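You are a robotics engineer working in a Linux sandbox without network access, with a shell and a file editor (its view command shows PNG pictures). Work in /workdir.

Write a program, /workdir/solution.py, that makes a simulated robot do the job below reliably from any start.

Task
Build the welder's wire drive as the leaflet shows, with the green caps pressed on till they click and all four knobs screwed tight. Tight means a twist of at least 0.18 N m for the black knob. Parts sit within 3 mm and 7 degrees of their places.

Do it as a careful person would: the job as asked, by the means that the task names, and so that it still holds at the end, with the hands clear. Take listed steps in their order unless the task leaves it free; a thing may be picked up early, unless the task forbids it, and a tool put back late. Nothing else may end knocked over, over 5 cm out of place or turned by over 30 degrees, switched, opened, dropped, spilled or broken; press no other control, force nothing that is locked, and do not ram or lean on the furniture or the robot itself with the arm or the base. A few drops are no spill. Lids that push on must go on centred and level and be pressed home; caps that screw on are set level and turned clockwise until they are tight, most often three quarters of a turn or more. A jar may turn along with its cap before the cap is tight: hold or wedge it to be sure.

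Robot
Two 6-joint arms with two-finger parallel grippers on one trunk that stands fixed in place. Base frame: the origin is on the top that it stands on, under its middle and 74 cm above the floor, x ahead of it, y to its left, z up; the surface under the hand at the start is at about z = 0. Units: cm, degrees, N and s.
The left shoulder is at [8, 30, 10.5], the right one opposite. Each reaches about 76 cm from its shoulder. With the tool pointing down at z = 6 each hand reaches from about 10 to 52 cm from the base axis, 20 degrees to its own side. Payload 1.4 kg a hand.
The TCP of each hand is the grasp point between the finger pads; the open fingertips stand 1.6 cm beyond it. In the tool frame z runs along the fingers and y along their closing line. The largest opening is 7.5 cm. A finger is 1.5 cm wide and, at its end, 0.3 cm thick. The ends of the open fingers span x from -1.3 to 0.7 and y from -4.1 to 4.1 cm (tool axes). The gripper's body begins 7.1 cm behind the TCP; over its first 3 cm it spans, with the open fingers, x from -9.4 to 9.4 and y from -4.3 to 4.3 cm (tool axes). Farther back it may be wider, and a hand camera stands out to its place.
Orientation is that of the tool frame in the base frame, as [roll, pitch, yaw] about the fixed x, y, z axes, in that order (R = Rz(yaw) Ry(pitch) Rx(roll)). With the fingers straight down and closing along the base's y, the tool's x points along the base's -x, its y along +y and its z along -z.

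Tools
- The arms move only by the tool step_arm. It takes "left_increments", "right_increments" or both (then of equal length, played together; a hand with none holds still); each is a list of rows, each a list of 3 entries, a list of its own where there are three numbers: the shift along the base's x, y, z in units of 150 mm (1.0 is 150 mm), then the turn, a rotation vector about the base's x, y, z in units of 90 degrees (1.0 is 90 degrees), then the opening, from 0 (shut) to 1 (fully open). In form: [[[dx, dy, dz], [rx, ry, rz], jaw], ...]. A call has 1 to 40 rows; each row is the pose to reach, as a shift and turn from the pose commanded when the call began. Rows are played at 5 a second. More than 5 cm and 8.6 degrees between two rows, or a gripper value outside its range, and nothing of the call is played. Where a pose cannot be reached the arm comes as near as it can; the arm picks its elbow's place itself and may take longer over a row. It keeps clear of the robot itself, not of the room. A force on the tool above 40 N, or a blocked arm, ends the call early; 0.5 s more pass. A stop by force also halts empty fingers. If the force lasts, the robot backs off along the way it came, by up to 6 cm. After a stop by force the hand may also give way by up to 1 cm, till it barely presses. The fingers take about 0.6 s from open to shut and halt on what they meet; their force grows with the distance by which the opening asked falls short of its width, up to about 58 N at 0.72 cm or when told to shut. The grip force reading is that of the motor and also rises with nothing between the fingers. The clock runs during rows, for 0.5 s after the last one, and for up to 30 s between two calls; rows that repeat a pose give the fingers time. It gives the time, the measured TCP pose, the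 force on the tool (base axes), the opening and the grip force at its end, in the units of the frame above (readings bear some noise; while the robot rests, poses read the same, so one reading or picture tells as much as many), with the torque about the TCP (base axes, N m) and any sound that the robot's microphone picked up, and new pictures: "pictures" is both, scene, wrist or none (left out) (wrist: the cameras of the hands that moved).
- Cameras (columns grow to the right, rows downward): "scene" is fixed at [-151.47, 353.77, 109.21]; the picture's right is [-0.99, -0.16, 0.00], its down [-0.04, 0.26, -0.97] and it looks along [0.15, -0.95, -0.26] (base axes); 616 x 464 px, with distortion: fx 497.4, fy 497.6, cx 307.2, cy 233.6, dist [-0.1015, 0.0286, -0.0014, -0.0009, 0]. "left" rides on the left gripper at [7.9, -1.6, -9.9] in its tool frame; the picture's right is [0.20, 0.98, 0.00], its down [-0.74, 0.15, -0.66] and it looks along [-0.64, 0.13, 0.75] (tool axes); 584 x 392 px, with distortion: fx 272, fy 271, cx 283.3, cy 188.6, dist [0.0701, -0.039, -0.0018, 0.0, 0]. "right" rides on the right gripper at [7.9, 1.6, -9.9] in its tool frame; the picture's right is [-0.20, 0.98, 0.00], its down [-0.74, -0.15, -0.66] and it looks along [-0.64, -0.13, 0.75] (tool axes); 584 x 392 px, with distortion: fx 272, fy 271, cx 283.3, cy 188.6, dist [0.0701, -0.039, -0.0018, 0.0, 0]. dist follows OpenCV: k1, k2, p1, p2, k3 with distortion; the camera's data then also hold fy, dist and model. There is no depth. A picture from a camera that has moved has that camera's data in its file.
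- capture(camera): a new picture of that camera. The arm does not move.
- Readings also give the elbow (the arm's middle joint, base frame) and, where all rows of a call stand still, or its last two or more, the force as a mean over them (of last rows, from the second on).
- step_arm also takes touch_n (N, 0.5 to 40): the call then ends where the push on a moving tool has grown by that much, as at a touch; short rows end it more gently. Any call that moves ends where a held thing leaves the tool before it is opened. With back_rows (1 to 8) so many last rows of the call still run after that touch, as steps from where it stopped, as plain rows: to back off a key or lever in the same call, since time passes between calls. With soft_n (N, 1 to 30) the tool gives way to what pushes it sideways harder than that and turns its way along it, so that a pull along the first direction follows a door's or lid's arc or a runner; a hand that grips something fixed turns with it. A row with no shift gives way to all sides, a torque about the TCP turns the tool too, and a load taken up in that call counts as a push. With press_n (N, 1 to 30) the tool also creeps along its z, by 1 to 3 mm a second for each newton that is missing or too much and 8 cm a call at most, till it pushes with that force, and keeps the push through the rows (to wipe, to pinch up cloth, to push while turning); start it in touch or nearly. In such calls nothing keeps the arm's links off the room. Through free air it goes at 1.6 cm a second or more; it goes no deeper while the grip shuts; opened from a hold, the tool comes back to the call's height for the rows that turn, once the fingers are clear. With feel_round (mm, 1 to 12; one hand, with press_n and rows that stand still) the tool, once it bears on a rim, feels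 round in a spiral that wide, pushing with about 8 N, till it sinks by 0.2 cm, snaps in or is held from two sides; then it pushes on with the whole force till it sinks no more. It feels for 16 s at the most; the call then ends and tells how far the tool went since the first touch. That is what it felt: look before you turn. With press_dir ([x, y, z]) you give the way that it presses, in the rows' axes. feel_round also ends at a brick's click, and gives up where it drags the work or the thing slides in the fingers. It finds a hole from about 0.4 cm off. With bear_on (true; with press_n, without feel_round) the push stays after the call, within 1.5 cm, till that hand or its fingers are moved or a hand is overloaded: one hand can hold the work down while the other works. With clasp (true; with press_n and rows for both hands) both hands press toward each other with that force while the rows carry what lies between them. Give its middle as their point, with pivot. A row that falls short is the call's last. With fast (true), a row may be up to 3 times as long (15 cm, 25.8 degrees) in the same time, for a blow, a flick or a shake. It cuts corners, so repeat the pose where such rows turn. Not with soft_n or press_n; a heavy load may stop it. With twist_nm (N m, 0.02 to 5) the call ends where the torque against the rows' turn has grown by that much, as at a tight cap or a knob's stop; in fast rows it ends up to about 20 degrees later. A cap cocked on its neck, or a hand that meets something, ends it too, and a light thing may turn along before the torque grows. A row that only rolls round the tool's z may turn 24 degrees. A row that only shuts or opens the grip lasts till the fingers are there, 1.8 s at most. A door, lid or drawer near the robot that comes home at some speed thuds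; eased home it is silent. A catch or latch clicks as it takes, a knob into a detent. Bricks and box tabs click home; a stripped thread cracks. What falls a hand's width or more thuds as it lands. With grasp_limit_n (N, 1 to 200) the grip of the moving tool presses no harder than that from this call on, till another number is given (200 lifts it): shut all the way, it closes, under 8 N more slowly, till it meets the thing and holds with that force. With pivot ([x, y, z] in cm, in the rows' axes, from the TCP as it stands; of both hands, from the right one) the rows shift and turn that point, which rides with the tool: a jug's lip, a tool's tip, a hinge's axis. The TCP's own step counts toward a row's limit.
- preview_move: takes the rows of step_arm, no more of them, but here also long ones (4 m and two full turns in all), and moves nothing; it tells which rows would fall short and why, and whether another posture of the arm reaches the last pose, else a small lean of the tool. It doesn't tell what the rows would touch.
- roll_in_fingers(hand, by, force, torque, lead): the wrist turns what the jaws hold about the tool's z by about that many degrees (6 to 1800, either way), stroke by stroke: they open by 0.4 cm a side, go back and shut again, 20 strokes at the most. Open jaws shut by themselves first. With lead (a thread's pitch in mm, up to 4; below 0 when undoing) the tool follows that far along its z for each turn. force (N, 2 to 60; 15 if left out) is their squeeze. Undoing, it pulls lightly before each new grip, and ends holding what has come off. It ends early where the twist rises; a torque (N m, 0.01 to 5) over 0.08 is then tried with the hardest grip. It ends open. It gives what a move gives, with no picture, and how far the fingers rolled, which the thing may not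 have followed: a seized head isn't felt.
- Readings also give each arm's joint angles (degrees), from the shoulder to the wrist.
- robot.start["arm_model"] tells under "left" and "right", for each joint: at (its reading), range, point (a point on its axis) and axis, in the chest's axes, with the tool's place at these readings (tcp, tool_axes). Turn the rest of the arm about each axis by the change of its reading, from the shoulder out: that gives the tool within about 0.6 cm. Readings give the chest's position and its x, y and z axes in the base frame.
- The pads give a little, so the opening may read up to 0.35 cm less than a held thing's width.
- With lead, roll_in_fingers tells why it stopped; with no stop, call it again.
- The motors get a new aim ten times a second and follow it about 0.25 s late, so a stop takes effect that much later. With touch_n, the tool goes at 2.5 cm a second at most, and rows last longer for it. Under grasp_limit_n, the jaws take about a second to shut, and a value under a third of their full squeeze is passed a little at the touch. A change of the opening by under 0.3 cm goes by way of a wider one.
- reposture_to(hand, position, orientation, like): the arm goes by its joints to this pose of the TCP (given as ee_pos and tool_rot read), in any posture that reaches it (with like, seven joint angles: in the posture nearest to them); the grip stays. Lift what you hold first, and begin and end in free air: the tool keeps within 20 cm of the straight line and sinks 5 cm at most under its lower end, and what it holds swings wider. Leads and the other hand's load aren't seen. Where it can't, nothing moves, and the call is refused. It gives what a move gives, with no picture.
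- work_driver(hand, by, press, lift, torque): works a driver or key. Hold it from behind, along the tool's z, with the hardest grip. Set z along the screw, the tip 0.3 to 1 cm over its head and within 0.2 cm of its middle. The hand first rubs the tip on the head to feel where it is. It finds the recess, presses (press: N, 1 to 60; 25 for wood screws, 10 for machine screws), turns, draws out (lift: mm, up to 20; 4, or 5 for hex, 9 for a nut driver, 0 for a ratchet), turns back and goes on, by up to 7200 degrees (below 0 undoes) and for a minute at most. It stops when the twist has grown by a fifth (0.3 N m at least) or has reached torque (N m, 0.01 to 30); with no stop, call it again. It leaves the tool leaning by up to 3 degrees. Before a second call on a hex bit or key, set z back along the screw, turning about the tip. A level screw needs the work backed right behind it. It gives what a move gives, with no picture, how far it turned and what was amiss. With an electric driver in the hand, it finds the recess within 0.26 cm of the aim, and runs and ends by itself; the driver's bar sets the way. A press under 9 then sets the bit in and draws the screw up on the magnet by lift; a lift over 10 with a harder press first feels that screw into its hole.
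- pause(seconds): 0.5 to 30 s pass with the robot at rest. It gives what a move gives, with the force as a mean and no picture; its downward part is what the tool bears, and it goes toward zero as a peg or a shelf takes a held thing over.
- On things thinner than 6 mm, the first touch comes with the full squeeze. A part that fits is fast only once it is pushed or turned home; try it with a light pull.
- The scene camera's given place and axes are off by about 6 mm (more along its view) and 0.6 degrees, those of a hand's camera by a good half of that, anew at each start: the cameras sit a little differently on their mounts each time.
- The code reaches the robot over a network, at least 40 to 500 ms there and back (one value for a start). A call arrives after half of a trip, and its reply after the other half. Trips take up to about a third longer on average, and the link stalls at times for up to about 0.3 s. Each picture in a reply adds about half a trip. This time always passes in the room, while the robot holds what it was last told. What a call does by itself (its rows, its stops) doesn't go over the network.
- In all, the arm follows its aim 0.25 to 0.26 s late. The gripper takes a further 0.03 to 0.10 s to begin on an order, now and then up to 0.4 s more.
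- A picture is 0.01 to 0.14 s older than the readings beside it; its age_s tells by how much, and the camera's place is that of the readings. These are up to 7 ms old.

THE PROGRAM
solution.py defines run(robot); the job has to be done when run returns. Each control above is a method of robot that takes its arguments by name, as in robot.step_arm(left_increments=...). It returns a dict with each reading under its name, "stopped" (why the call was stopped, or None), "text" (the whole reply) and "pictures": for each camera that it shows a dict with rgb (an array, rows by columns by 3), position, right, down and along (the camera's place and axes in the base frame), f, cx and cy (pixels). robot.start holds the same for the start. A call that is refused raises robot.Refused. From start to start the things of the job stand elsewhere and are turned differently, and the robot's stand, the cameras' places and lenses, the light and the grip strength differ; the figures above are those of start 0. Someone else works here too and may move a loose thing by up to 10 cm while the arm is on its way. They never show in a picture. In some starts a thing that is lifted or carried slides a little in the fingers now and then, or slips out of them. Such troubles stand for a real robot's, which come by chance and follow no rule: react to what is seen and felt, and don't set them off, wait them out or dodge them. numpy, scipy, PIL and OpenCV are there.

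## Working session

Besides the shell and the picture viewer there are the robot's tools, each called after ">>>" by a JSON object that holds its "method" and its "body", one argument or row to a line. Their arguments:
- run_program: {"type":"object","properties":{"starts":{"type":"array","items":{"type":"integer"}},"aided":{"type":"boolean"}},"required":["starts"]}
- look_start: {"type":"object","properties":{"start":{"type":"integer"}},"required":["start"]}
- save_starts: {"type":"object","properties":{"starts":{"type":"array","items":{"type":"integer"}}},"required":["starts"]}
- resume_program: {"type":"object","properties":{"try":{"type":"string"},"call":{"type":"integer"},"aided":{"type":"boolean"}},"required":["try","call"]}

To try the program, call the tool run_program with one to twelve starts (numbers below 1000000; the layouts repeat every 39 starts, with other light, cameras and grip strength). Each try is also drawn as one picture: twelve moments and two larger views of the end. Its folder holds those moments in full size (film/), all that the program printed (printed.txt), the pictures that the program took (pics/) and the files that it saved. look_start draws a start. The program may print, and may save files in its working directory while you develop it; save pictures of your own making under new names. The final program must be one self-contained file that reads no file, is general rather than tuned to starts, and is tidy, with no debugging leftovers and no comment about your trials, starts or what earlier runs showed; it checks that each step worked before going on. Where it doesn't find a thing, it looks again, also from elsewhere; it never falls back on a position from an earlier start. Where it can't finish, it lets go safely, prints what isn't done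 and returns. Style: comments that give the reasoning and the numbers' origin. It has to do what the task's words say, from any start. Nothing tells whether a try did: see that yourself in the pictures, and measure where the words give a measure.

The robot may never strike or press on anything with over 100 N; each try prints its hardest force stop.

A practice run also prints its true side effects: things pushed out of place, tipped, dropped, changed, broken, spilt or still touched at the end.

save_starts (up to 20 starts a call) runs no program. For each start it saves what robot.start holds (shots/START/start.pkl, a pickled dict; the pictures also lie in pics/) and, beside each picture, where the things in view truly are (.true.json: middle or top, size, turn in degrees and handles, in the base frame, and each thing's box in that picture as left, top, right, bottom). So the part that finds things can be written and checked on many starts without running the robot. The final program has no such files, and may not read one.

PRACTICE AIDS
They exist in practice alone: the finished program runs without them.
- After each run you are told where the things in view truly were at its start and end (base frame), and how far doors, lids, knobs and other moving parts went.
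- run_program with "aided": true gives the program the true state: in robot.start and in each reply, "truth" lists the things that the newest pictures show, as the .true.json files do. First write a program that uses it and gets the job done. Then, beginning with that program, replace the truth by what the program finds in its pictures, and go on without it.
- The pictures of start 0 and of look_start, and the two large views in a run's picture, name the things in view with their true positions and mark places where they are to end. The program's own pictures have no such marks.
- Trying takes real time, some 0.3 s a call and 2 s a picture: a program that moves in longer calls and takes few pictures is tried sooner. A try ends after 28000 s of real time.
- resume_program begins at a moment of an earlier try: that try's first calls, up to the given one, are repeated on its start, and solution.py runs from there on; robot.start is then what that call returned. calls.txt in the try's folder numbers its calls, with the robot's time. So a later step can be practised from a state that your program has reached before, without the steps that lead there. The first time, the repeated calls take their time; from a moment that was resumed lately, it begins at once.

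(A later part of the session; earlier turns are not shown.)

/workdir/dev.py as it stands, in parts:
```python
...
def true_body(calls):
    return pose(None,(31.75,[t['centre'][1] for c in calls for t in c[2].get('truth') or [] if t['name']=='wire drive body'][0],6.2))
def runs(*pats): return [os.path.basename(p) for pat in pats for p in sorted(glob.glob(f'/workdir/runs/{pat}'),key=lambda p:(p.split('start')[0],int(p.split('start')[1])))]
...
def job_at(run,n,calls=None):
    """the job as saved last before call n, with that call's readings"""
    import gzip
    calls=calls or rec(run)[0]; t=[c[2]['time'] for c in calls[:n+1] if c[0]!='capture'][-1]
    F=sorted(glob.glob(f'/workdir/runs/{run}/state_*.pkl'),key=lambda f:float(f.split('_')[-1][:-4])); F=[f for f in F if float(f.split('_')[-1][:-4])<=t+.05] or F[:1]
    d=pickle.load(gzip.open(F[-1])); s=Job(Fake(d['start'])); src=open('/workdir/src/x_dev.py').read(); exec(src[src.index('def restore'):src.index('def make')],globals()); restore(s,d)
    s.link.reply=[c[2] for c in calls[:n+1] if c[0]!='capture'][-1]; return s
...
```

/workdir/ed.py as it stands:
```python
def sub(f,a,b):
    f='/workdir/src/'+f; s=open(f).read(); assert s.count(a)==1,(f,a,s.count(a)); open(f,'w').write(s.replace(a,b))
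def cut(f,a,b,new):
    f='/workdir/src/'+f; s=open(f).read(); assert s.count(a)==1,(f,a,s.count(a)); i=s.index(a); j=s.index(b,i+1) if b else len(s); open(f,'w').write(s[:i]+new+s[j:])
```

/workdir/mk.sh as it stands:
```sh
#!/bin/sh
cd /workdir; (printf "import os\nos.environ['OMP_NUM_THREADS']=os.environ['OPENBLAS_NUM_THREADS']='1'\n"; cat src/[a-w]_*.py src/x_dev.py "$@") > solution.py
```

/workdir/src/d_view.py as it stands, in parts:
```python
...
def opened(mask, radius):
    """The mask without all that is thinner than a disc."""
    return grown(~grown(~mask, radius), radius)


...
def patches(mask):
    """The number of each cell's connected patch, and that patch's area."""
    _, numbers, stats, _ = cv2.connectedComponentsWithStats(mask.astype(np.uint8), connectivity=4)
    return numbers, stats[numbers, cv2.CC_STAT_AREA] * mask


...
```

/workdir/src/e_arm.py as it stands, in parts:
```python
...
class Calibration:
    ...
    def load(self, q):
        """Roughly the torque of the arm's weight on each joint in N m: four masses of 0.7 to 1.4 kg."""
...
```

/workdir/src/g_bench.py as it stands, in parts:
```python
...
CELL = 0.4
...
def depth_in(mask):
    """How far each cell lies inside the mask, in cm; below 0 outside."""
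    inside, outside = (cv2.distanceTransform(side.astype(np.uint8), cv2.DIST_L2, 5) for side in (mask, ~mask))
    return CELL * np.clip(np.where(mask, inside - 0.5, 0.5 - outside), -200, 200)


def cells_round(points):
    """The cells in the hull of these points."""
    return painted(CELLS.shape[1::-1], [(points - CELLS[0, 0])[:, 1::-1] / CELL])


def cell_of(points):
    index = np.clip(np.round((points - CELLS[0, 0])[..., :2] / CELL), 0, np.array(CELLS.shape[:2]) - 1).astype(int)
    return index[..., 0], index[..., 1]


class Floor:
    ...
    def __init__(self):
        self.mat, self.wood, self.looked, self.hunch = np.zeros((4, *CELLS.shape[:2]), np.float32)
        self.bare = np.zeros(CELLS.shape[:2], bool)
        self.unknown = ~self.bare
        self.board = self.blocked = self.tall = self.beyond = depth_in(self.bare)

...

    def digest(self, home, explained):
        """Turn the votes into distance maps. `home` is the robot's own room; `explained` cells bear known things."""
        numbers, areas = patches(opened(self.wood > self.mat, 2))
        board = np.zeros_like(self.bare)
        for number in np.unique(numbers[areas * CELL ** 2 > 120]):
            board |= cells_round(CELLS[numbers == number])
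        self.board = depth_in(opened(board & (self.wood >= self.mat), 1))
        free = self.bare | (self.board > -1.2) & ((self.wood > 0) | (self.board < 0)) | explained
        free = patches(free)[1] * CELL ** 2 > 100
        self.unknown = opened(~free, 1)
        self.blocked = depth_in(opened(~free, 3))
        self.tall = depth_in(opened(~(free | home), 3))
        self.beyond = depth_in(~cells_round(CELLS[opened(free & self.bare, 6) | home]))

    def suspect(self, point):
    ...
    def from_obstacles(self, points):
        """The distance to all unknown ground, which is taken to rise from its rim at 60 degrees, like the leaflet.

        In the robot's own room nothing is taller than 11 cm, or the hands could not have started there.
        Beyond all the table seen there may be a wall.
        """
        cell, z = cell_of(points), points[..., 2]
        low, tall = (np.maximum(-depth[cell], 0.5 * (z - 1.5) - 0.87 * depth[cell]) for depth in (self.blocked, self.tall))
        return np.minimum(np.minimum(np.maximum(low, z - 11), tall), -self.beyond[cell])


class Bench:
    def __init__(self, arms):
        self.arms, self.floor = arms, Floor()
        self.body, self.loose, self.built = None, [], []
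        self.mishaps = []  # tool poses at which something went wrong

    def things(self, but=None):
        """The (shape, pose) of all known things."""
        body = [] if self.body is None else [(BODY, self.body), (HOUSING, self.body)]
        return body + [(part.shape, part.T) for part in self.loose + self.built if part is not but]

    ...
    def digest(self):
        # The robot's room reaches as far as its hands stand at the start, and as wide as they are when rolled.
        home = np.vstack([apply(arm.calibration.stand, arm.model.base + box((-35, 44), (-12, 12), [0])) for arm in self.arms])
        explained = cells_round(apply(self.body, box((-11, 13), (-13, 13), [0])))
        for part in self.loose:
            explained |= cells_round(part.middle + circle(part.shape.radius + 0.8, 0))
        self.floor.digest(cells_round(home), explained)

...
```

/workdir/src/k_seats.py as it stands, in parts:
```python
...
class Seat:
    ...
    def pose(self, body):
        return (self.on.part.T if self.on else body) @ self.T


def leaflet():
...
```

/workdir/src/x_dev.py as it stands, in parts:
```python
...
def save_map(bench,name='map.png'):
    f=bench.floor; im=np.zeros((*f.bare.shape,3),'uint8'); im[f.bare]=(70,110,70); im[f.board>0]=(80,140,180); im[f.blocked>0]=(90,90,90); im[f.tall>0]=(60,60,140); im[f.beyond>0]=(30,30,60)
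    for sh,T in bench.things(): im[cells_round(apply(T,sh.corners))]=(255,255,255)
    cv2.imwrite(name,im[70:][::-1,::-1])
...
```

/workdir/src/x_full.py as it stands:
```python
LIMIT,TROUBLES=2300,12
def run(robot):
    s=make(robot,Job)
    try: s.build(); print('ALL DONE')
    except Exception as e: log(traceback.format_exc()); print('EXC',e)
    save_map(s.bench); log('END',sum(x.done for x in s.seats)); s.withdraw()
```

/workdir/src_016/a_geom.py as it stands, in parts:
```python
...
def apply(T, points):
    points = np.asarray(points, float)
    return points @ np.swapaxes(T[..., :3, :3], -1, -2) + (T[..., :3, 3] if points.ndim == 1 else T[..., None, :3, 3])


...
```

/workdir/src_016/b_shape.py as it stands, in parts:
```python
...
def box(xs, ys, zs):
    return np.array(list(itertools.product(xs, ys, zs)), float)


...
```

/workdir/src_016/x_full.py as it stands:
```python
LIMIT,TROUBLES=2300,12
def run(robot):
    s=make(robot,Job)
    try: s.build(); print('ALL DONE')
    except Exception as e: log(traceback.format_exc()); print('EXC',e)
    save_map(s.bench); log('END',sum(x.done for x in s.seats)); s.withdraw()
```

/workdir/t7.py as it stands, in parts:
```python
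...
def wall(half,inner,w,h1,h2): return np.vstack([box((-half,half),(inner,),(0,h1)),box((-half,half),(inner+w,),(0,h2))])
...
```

View /workdir/pics/m.png

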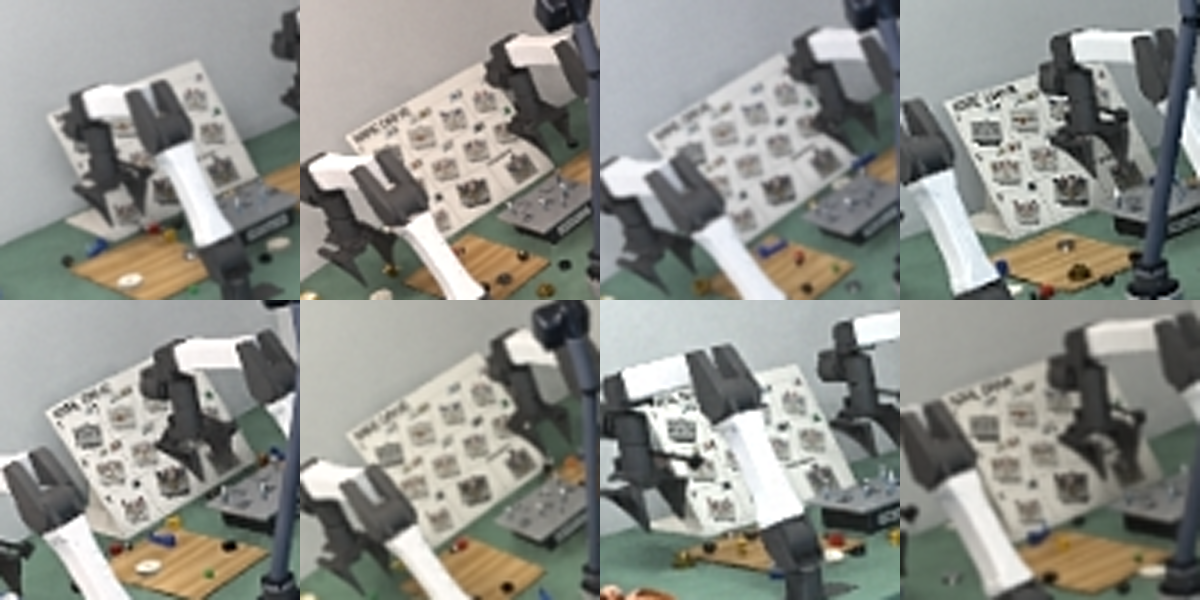

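```bash
cd /workdir && python3 - <<'E'
import json,glob,collections
NAME={'white drive gear','brass pinion','grooved steel roller','black pressure roller','green axle cap','black knob','blue pressure arm','red tensioner','yellow wire guide','orange middle guide'}
D=collections.defaultdict(list)
for s in range(39):
    seen={}
    for f in glob.glob(f'shots/{s}/pics/*.true.json'):
        t=json.load(open(f)); t=t if isinstance(t,list) else t.get('things',t)
        for x in t:
            if x['name'] not in NAME: seen[x['name'],tuple(x['centre'])]=x
    by=[x['centre'][1] for x in seen.values() if x['name']=='wire drive body']
    for x in seen.values():
        if -30<x['centre'][0]<90 and abs(x['centre'][1])<110: D[x['name']].append((s,round(x['centre'][0]),round(x['centre'][1]),x['size'],by))
for k,v in D.items(): print(k,v[0][3],len(v),[(a[0],a[1],a[2]) for a in v[:9]])
E
```

```text
Traceback (most recent call last):
  File "<stdin>", line 12, in <module>
KeyError: 'size'
```

```bash
cd /workdir && python3 - <<'E'
import json,glob,collections
NAME={'white drive gear','brass pinion','grooved steel roller','black pressure roller','green axle cap','black knob','blue pressure arm','red tensioner','yellow wire guide','orange middle guide'}
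D=collections.defaultdict(list)
for s in range(39):
    seen={}
    for f in glob.glob(f'shots/{s}/pics/*.true.json'):
        t=json.load(open(f)); t=t if isinstance(t,list) else t.get('things',t)
        for x in t:
            if x['name'] not in NAME: seen[x['name'],tuple(x['centre'])]=x
    for x in seen.values():
        if -30<x['centre'][0]<90 and abs(x['centre'][1])<110: D[x['name']].append((s,round(x['centre'][0]),round(x['centre'][1]),x.get('size') or {k:v for k,v in x.items() if k not in('name','centre','box')}))
for k,v in D.items(): print(k,v[0][3],len(v),[(a[0],a[1],a[2]) for a in v[:7]])
E
```

```text
drive parts board [22.0, 28.0, 0.9] 61 [(0, 34, 40), (0, 34, -9), (2, 34, -10), (3, 34, -39), (3, 34, 10), (4, 35, -60), (5, 34, -60)]
red tape gun [30.7, 12.5, 5.8] 9 [(0, 51, -35), (6, 51, -45), (8, 51, -50), (15, 51, -65), (21, 51, -45), (22, 51, -55), (25, 51, -45)]
wire drive body [21.0, 19.5, 9.8] 30 [(0, 34, 15), (2, 34, -35), (3, 34, -15), (4, 34, -35), (6, 34, 5), (7, 34, -5), (8, 34, 0)]
leaflet [42.0, 19.3, 26.5] 18 [(0, 63, 10), (2, 62, -35), (9, 62, -16), (10, 62, -15), (11, 62, -35), (12, 62, -35), (14, 62, -14)]
contact tip box [7.0, 4.5, 2.8] 33 [(0, 54, 70), (2, 54, 20), (3, 54, 40), (4, 54, 20), (5, 54, 20), (7, 54, 50), (8, 54, 55)]
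fixture plate [30.0, 18.0, 11.9] 1 [(0, 34, 15)]
orange spatter blanket {'corners': [[15.9, 39.2, 1.6], [19.7, 25.6, 2.7], [38.1, 43.9, 1.4], [31.9, 54.5, 0.6]], 'top_z': 7.5, 'own_corners': [[22.6, 40.0, 0.1], [19.7, 25.6, 2.7], [24.0, 37.9, 6.7], [31.9, 54.5, 0.6]], 'lies_open': 0.24} 13 [(2, 24, 39), (4, 24, 39), (9, 24, 59), (11, 24, 39), (12, 24, 39), (14, 24, 59), (15, 24, 59)]
gas nozzle box [9.0, 3.5, 3.5] 21 [(2, 62, 20), (3, 62, 40), (4, 62, 20), (9, 62, 40), (10, 62, 40), (11, 62, 20), (12, 62, 20)]
blanket weight [4.0, 4.0, 4.6] 9 [(2, 32, 58), (11, 32, 58), (12, 32, 58), (18, 32, 58), (20, 32, 58), (23, 32, 48), (23, 25, 49)]
drive roller box [5.5, 5.0, 3.2] 9 [(9, 70, 40), (11, 70, 20), (14, 70, 40), (15, 70, 40), (18, 70, 20), (20, 70, 20), (33, 70, 20)]
red blanket tray [26.0, 26.0, 3.0] 3 [(11, 58, 55), (18, 58, 55), (23, 58, 45)]
weight rack [6.4, 23.6, 1.7] 1 [(23, 22, 58)]
```

```bash
cd /workdir && cat t21.py t33.py t36.py t38.py; ls runs | sed 's/_start.*//' | uniq -c | tr '\n' ' '; du -sh runs; df -h . | tail -1
```

```text
from dev import *
from multiprocessing import Pool
cv2.setNumThreads(1)
def survey(run):
    calls,notes=rec(run); s=Scout(Fake(calls[0][2])); b=s.bench
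    for _,tag,d in notes:
        if tag!='notice': continue
        if d['built']: break
        s.link.reply=[c[2] for c in calls[:d['n']+1] if c[0]!='capture'][-1]; b.body=d['body']
        for a,st in zip(b.arms,d['stands']): a.calibration.stand=st; a.aim=a.joints
        a=[a for a in b.arms if a.name==d['h']][0]; a.mount=d['mount']; p=pic_of(calls[d['n']]); v=View(p,d['camera']); b.notice(a,v)
    return s
def one(run):
    s=survey(run); b=s.bench; out=[run+str(s.missing())]; arms=[a for a in b.arms if norm(a.base-b.body[:3,3])<62]
    for a in b.arms: a.aim=PARK
    for seat in leaflet():
        G=seat.pose(b.body); t0=time.process_time()
        P=[p for p in b.loose if p.kind==seat.kind]
        if P:
            p=min(P,key=lambda p:norm(p.middle-G[:3,3])); line=f'{seat.kind:9s} {p.middle} r{p.rest}'; worst=0
            for hop in range(4):
                r=Route(b,arms,p,G,seat.entry+LIFT); worst=max(worst,r.cost)
                if r.cost==np.inf: line+=f' NONE {r.costs[0].min():.1f} {r.costs[1].min():.1f}'; break
                line+=f' | {r.arm.name[0]} c{r.cost:.1f} lean{angle((p.T@r.hold)[:3,2],-Z):.0f} pitch{angle(r.hold[:3,2],-Z):.0f} w{r.width}'
                if r.stop is None: break
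                p.T=r.stop; line+=f' ->{p.middle.round()[:2]}r{p.rest}'
            b.loose.remove(p)
            if worst>11: out.append(line+f' {time.process_time()-t0:.1f}s')
        seat.part=Part(seat.kind,G); b.built.append(seat.part)
        if seat.kind=='knob':
            try: a,T=stroke(b,arms,seat.part,KNOB_OPENING); out[0]+=f' {a.name[0]}{len(T)*8}/{angle(T[0][:3,2],-Z):.0f}'
            except Trouble: out[0]+=' NOSTROKE'
    return '\n'.join(out)
if __name__=='__main__': print('\n'.join(Pool(2).map(one,runs(*sys.argv[1:]),1)))
"""replay all noticed pictures with an empty loose list; count true/false detections"""
from dev import *
import collections,gzip
from multiprocessing import Pool
def one(run):
    calls,notes=rec(run); TB=true_body(calls); C=collections.Counter(); bad=[]; known={}; out=[]
    for _,tag,d in notes:
        if tag!='notice' or d['n']<30: continue
        s=job_at(run,d['n'],calls); b=s.bench; arm=[a for a in b.arms if a.name==d['h']][0]; p=pic_of(calls[d['n']]); v=View(p,d['camera']); b.loose=[]; b.built=[Part(k,T) for k,T in d['built']]
        b.notice(arm,v); W=TB@inv(d['body']); tr=calls[d['n']][2].get('truth') or []
        bd=[t for t in tr if t['name']=='wire drive body']
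        if bd and abs(bd[0]['yaw']+90)>0.5: break
        for q in b.loose:
            m=apply(W,q.middle); c=[t for t in tr if NAME.get(t['name']) and norm(t['centre']-m)<2]
            ok=any(NAME[t['name']]==q.kind for t in c) or (not c and any(x[0]==q.kind and gap(x[1],q.T)[0]<2 for x in d['loose']) and len(tr)>=16)
            C[q.kind,ok]+=1
            if not ok: bad.append(crop(v,p,q.middle,4,[(q.shape,q.T,[],(255,0,255))],160,f"{run[9:]}:{d['n']} {q.kind}\n{q.score:.1f} d{q.distance:.0f} z{q.middle[2]:.0f}"))
            if q.rest and ok: out.append(f"{q.kind}{q.rest}@{m[0]:.0f},{m[1]:.0f}:{q.score:.0f}/d{q.distance:.0f}/h{heading(q.T[:3,2]):.0f}")
    print(run,{k:(C[k,True],C[k,False]) for k in SHAPES},'\n  ',' '.join(sorted(out))); return bad
if __name__=='__main__':
    B=sum(Pool(2).map(one,runs(*sys.argv[1:])),[]); print(len(B))
    if B: mont(B[:40],'pics/m.png',10,1,False)
import re,sys,glob
for f in sorted(glob.glob(f'runs/{sys.argv[1]}/log.txt')):
    s=''; r=0; print(f); line=''
    for l in open(f):
        w=l.split()
        if '   rub ' in l: r+=1; continue
        if r: s+=f'r{r}'+('+ ' if 'felt' in l else '! '); r=0
        if ' fit_in ' in l: print(line); line=f'{w[0]} L{w[7]} '
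        if '   down ' in l:
            v=re.findall(r'-?\d+\.\d*',l.split('down')[1])
            if float(v[3])>max(float(v[0])+.55,.28): s+=f'B{float(v[3]):.2f}'
        if ' pull ' in l: line+=f'pull{w[4]} '
        if 'heard' in l: line+=l.split('heard:')[1].strip()+' '
        if 'TRIAL' in l: line+=f'{w[4][:4]}({s}{w[-1]}) '; s=''
        if 'RESULT' in l: line+=s+'R '; s=''
        if 'TROUBLE' in l or 'LOST' in l or 'MOVED' in l: line+=s+f'<{w[0]} '+' '.join(w[3:12]).replace('TROUBLE the ','')+'> '; s=''
    print(line)
"""t38.py RUNS : things that moved without being held, and large forces"""
from dev import *
for run in runs(*sys.argv[1:]):
    calls,_=rec(run); last={}; out=[]
    for n,c in enumerate(calls):
        for t in c[2].get('truth') or []:
            if t['name'] in NAME: continue
            key=(t['name'],round(t['centre'][1]/25+.1) if 'board' in t['name'] or 'weight' in t['name'] else 0); k=np.r_[t['centre'],(t.get('yaw') or 0)/5]
            if key in last and .25<abs(k-last[key][1]).max()<12: out.append(f"{t['name']} {last[key][0]}-{n} {k-last[key][1]}"); last[key]=(n,k)
            else: last[key]=(n,last.get(key,(0,k))[1])
    F=[(n,round(norm(c[2][h+'_wrist_force']))) for n,c in enumerate(calls) for h in ('left','right') if c[0]=='step_arm' and h+'_increments' in c[1] and norm(c[2][h+'_wrist_force'])>15]
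    print(run,'; '.join(out[:8]),'F',F[:14])
      1 002       1 004       2 005       2 006       2 007       6 008       3 009       1 010      10 011       2 012       2 013       1 014       2 015       4 016       1 017       1 018       3 019 2.6G	runs
/dev/vda        252G  4.4G   77G   6% /
```

```bash
cd /workdir && grep -n "leaflet\|self.tall" src/g_bench.py | head; python3 - <<'E'
from ed import *
sub('g_bench.py',"self.board = self.blocked = self.tall = self.beyond = depth_in(self.bare)","self.board = self.blocked = self.tall = self.leaflet = self.beyond = depth_in(self.bare)")
sub('g_bench.py','''    def digest(self, home, explained):
        """Turn the votes into distance maps. `home` is the robot's own room; `explained` cells bear known things."""''',
'''    def digest(self, home, explained, behind):
        """Turn the votes into distance maps. The masks: the robot's own room, cells with known things, cells behind the body."""''')
sub('g_bench.py','''        self.tall = depth_in(opened(~(free | home), 3))
''','''        self.tall = depth_in(opened(~(free | home), 3))
        self.leaflet = depth_in(patches((self.tall > 0) & behind)[1] * CELL ** 2 > 300)
''')
cut('g_bench.py','        """The distance to all unknown ground','\n\nclass Bench','''        """The distance to all unknown ground, which is taken to rise from its rim at 60 degrees.

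        In the robot's own room nothing is taller than 11 cm, or the hands could not have started there. The leaflet,
        27 cm tall, leans back at that slope but has upright sides. Beyond all the table seen there may be a wall.
        """
        cell, z = cell_of(points), points[..., 2]
        low, tall = (np.maximum(-depth[cell], 0.5 * (z - 1.5) - 0.87 * depth[cell]) for depth in (self.blocked, self.tall))
        card = np.maximum(-0.9 * self.leaflet[cell_of(points - 0.5 * z[..., None] * X)], z - 27)
        return np.min([np.maximum(low, z - 11), tall, card, -self.beyond[cell]], 0)
''')
sub('g_bench.py',"self.floor.digest(cells_round(home), explained)","self.floor.digest(cells_round(home), explained, cells_round(apply(self.body, box((15, 60), (-30, 30), [0]))))")
sub('x_dev.py',"im[f.beyond>0]=(30,30,60)","im[f.beyond>0]=(30,30,60); im[f.leaflet>0]=(160,60,160)")
s=open('dev.py').read()
a="""    return pose(None,(31.75,[t['centre'][1] for c in calls for t in c[2].get('truth') or [] if t['name']=='wire drive body'][0],6.2))"""
b="""    n=[t for c in calls for t in c[2].get('truth') or []]
    return pose(None,(31.75,([t['centre'][1] for t in n if t['name']=='wire drive body']+[5])[0],6.2))"""
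assert a in s; open('dev.py','w').write(s.replace(a,b))
E
ls runs | grep -E '^01[1-9]' | tr '\n' ' '; time python3 t21.py '011*' '016*' '019*'
```

```text
35:        self.board = self.blocked = self.tall = self.beyond = depth_in(self.bare)
61:        self.tall = depth_in(opened(~(free | home), 3))
78:        """The distance to all unknown ground, which is taken to rise from its rim at 60 degrees, like the leaflet.
84:        low, tall = (np.maximum(-depth[cell], 0.5 * (z - 1.5) - 0.87 * depth[cell]) for depth in (self.blocked, self.tall))
237:        # Black parts stand out from the leaflet and the plate only by being darker, and their undersides mirror the mat.
011_start0 011_start1 011_start2 011_start23 011_start4 011_start5 011_start6 011_start7 011_start8 011_start9 012_start0 012_start2 013_start4 013_start9 014_start9 015_start2 015_start8 016_start0 016_start19 016_start3 016_start4 017_start4 018_start4 019_start12 019_start13 019_start24 011_start0[] l248/0 l248/0 l248/0 l248/0
011_start1[] l248/0 l240/0 l240/0 r240/2
yellow    [50.14 30.14  0.56] r2 | l c15.5 lean8 pitch98 w4.0 ->[18. 52.]r2 | l c11.3 lean45 pitch45 w4.0 ->[ 8. 56.]r0 | l c3.0 lean0 pitch0 w1.2 0.5s
011_start2['pinion', 'arm', 'tensioner', 'orange', 'steel', 'roller', 'cap', 'knob'] r248/0 r248/0 r248/0 r240/0
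yellow    [ 49.42 -46.22   0.54] r2 | r c17.9 lean23 pitch67 w4.0 ->[ 46. -54.]r0 | r c3.6 lean8 pitch8 w1.2 0.4s
011_start4['pinion', 'gear', 'arm', 'tensioner', 'yellow', 'orange', 'steel', 'roller', 'knob'] r248/0 r248/0 r248/0 r248/0
tensioner [ 14.92 -43.26   0.94] r3 NONE 0.2 0.2 0.6s
cap       [ 49.42 -68.34   0.61] r0 | r c11.7 lean30 pitch30 w1.6 ->[ 32. -18.]r0 | r c2.9 lean0 pitch0 w1.6 0.5s
011_start5['pinion', 'arm', 'tensioner', 'steel', 'roller', 'cap', 'knob'] r248/0 r248/0 r240/0 r248/0
011_start6[] l248/0 l240/0 l240/0 r240/4
011_start7[] r248/0 r248/0 l240/4 r240/0
orange    [ 48.33 -25.6    0.55] r1 | r c18.3 lean22 pitch112 w3.0 ->[10. -8.]r1 | l c12.7 lean45 pitch45 w3.0 ->[ 8. 56.]r0 | l c4.8 lean15 pitch15 w1.2 1.1s
011_start8[] l240/0 r240/0 l248/0 r240/0
yellow    [ 27.03 -14.39   1.6 ] r0 | r c12.2 lean38 pitch52 w4.0 ->[ 12. -10.]r0 | l c3.1 lean0 pitch0 w1.2 0.9s
orange    [ 40.34 -40.17   0.61] r1 | r c15.7 lean7 pitch98 w3.0 ->[ 12. -10.]r1 | l c11.3 lean45 pitch45 w3.0 ->[18. 52.]r0 | l c3.5 lean8 pitch8 w1.2 0.7s
011_start9[] r248/0 r248/0 r240/0 r240/0
cap       [51.98 19.45  0.82] r1 | l c12.7 lean7 pitch98 w1.6 ->[32. 40.]r1 | l c10.2 lean30 pitch60 w1.6 ->[14. -8.]r0 | r c2.9 lean0 pitch0 w1.6 0.8s
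011_start23['pinion', 'gear', 'arm', 'tensioner', 'yellow', 'steel', 'roller', 'cap', 'knob'] r248/0 r248/0 r248/0 r248/0
016_start0[] l248/0 l248/0 l248/0 l248/0
016_start3[] r248/0 r248/0 r240/0 r240/0
knob      [52.6   3.45  1.49] r1 | r c11.8 lean33 pitch120 w2.8 ->[26.  6.]r1 | l c7.9 lean37 pitch53 w2.8 ->[14. -6.]r0 | r c2.5 lean0 pitch0 w2.8 0.7s
016_start4[] r248/0 r248/0 r248/0 r248/0
cap       [ 48.03 -67.55   0.62] r0 | r c11.3 lean23 pitch22 w1.6 0.5s
016_start19[] r240/0 r248/0 l240/2 r248/0
019_start12[] r248/0 r248/0 r248/0 r248/0
019_start13[] l248/0 l248/0 l248/0 r240/2
cap       [ 15.15 -27.28   0.82] r1 | r c11.2 lean30 pitch60 w1.6 ->[16.  6.]r0 | l c3.2 lean0 pitch0 w1.6 1.1s
019_start24[] r248/0 r248/0 r248/0 r248/0
real	2m0.660s
user	3m54.300s
sys	0m0.938s
```

```bash
cd /workdir && sed -i 's/LIMIT,TROUBLES=2300,12/LIMIT,TROUBLES=2900,14/' src/x_full.py && ./mk.sh src/x_full.py && python3 -c "import solution" && cp -r src src_020 && free -m
```

```text
               total        used        free      shared  buff/cache   available
Mem:            3984         397        3428          13         390        3587
Swap:              0           0           0
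```

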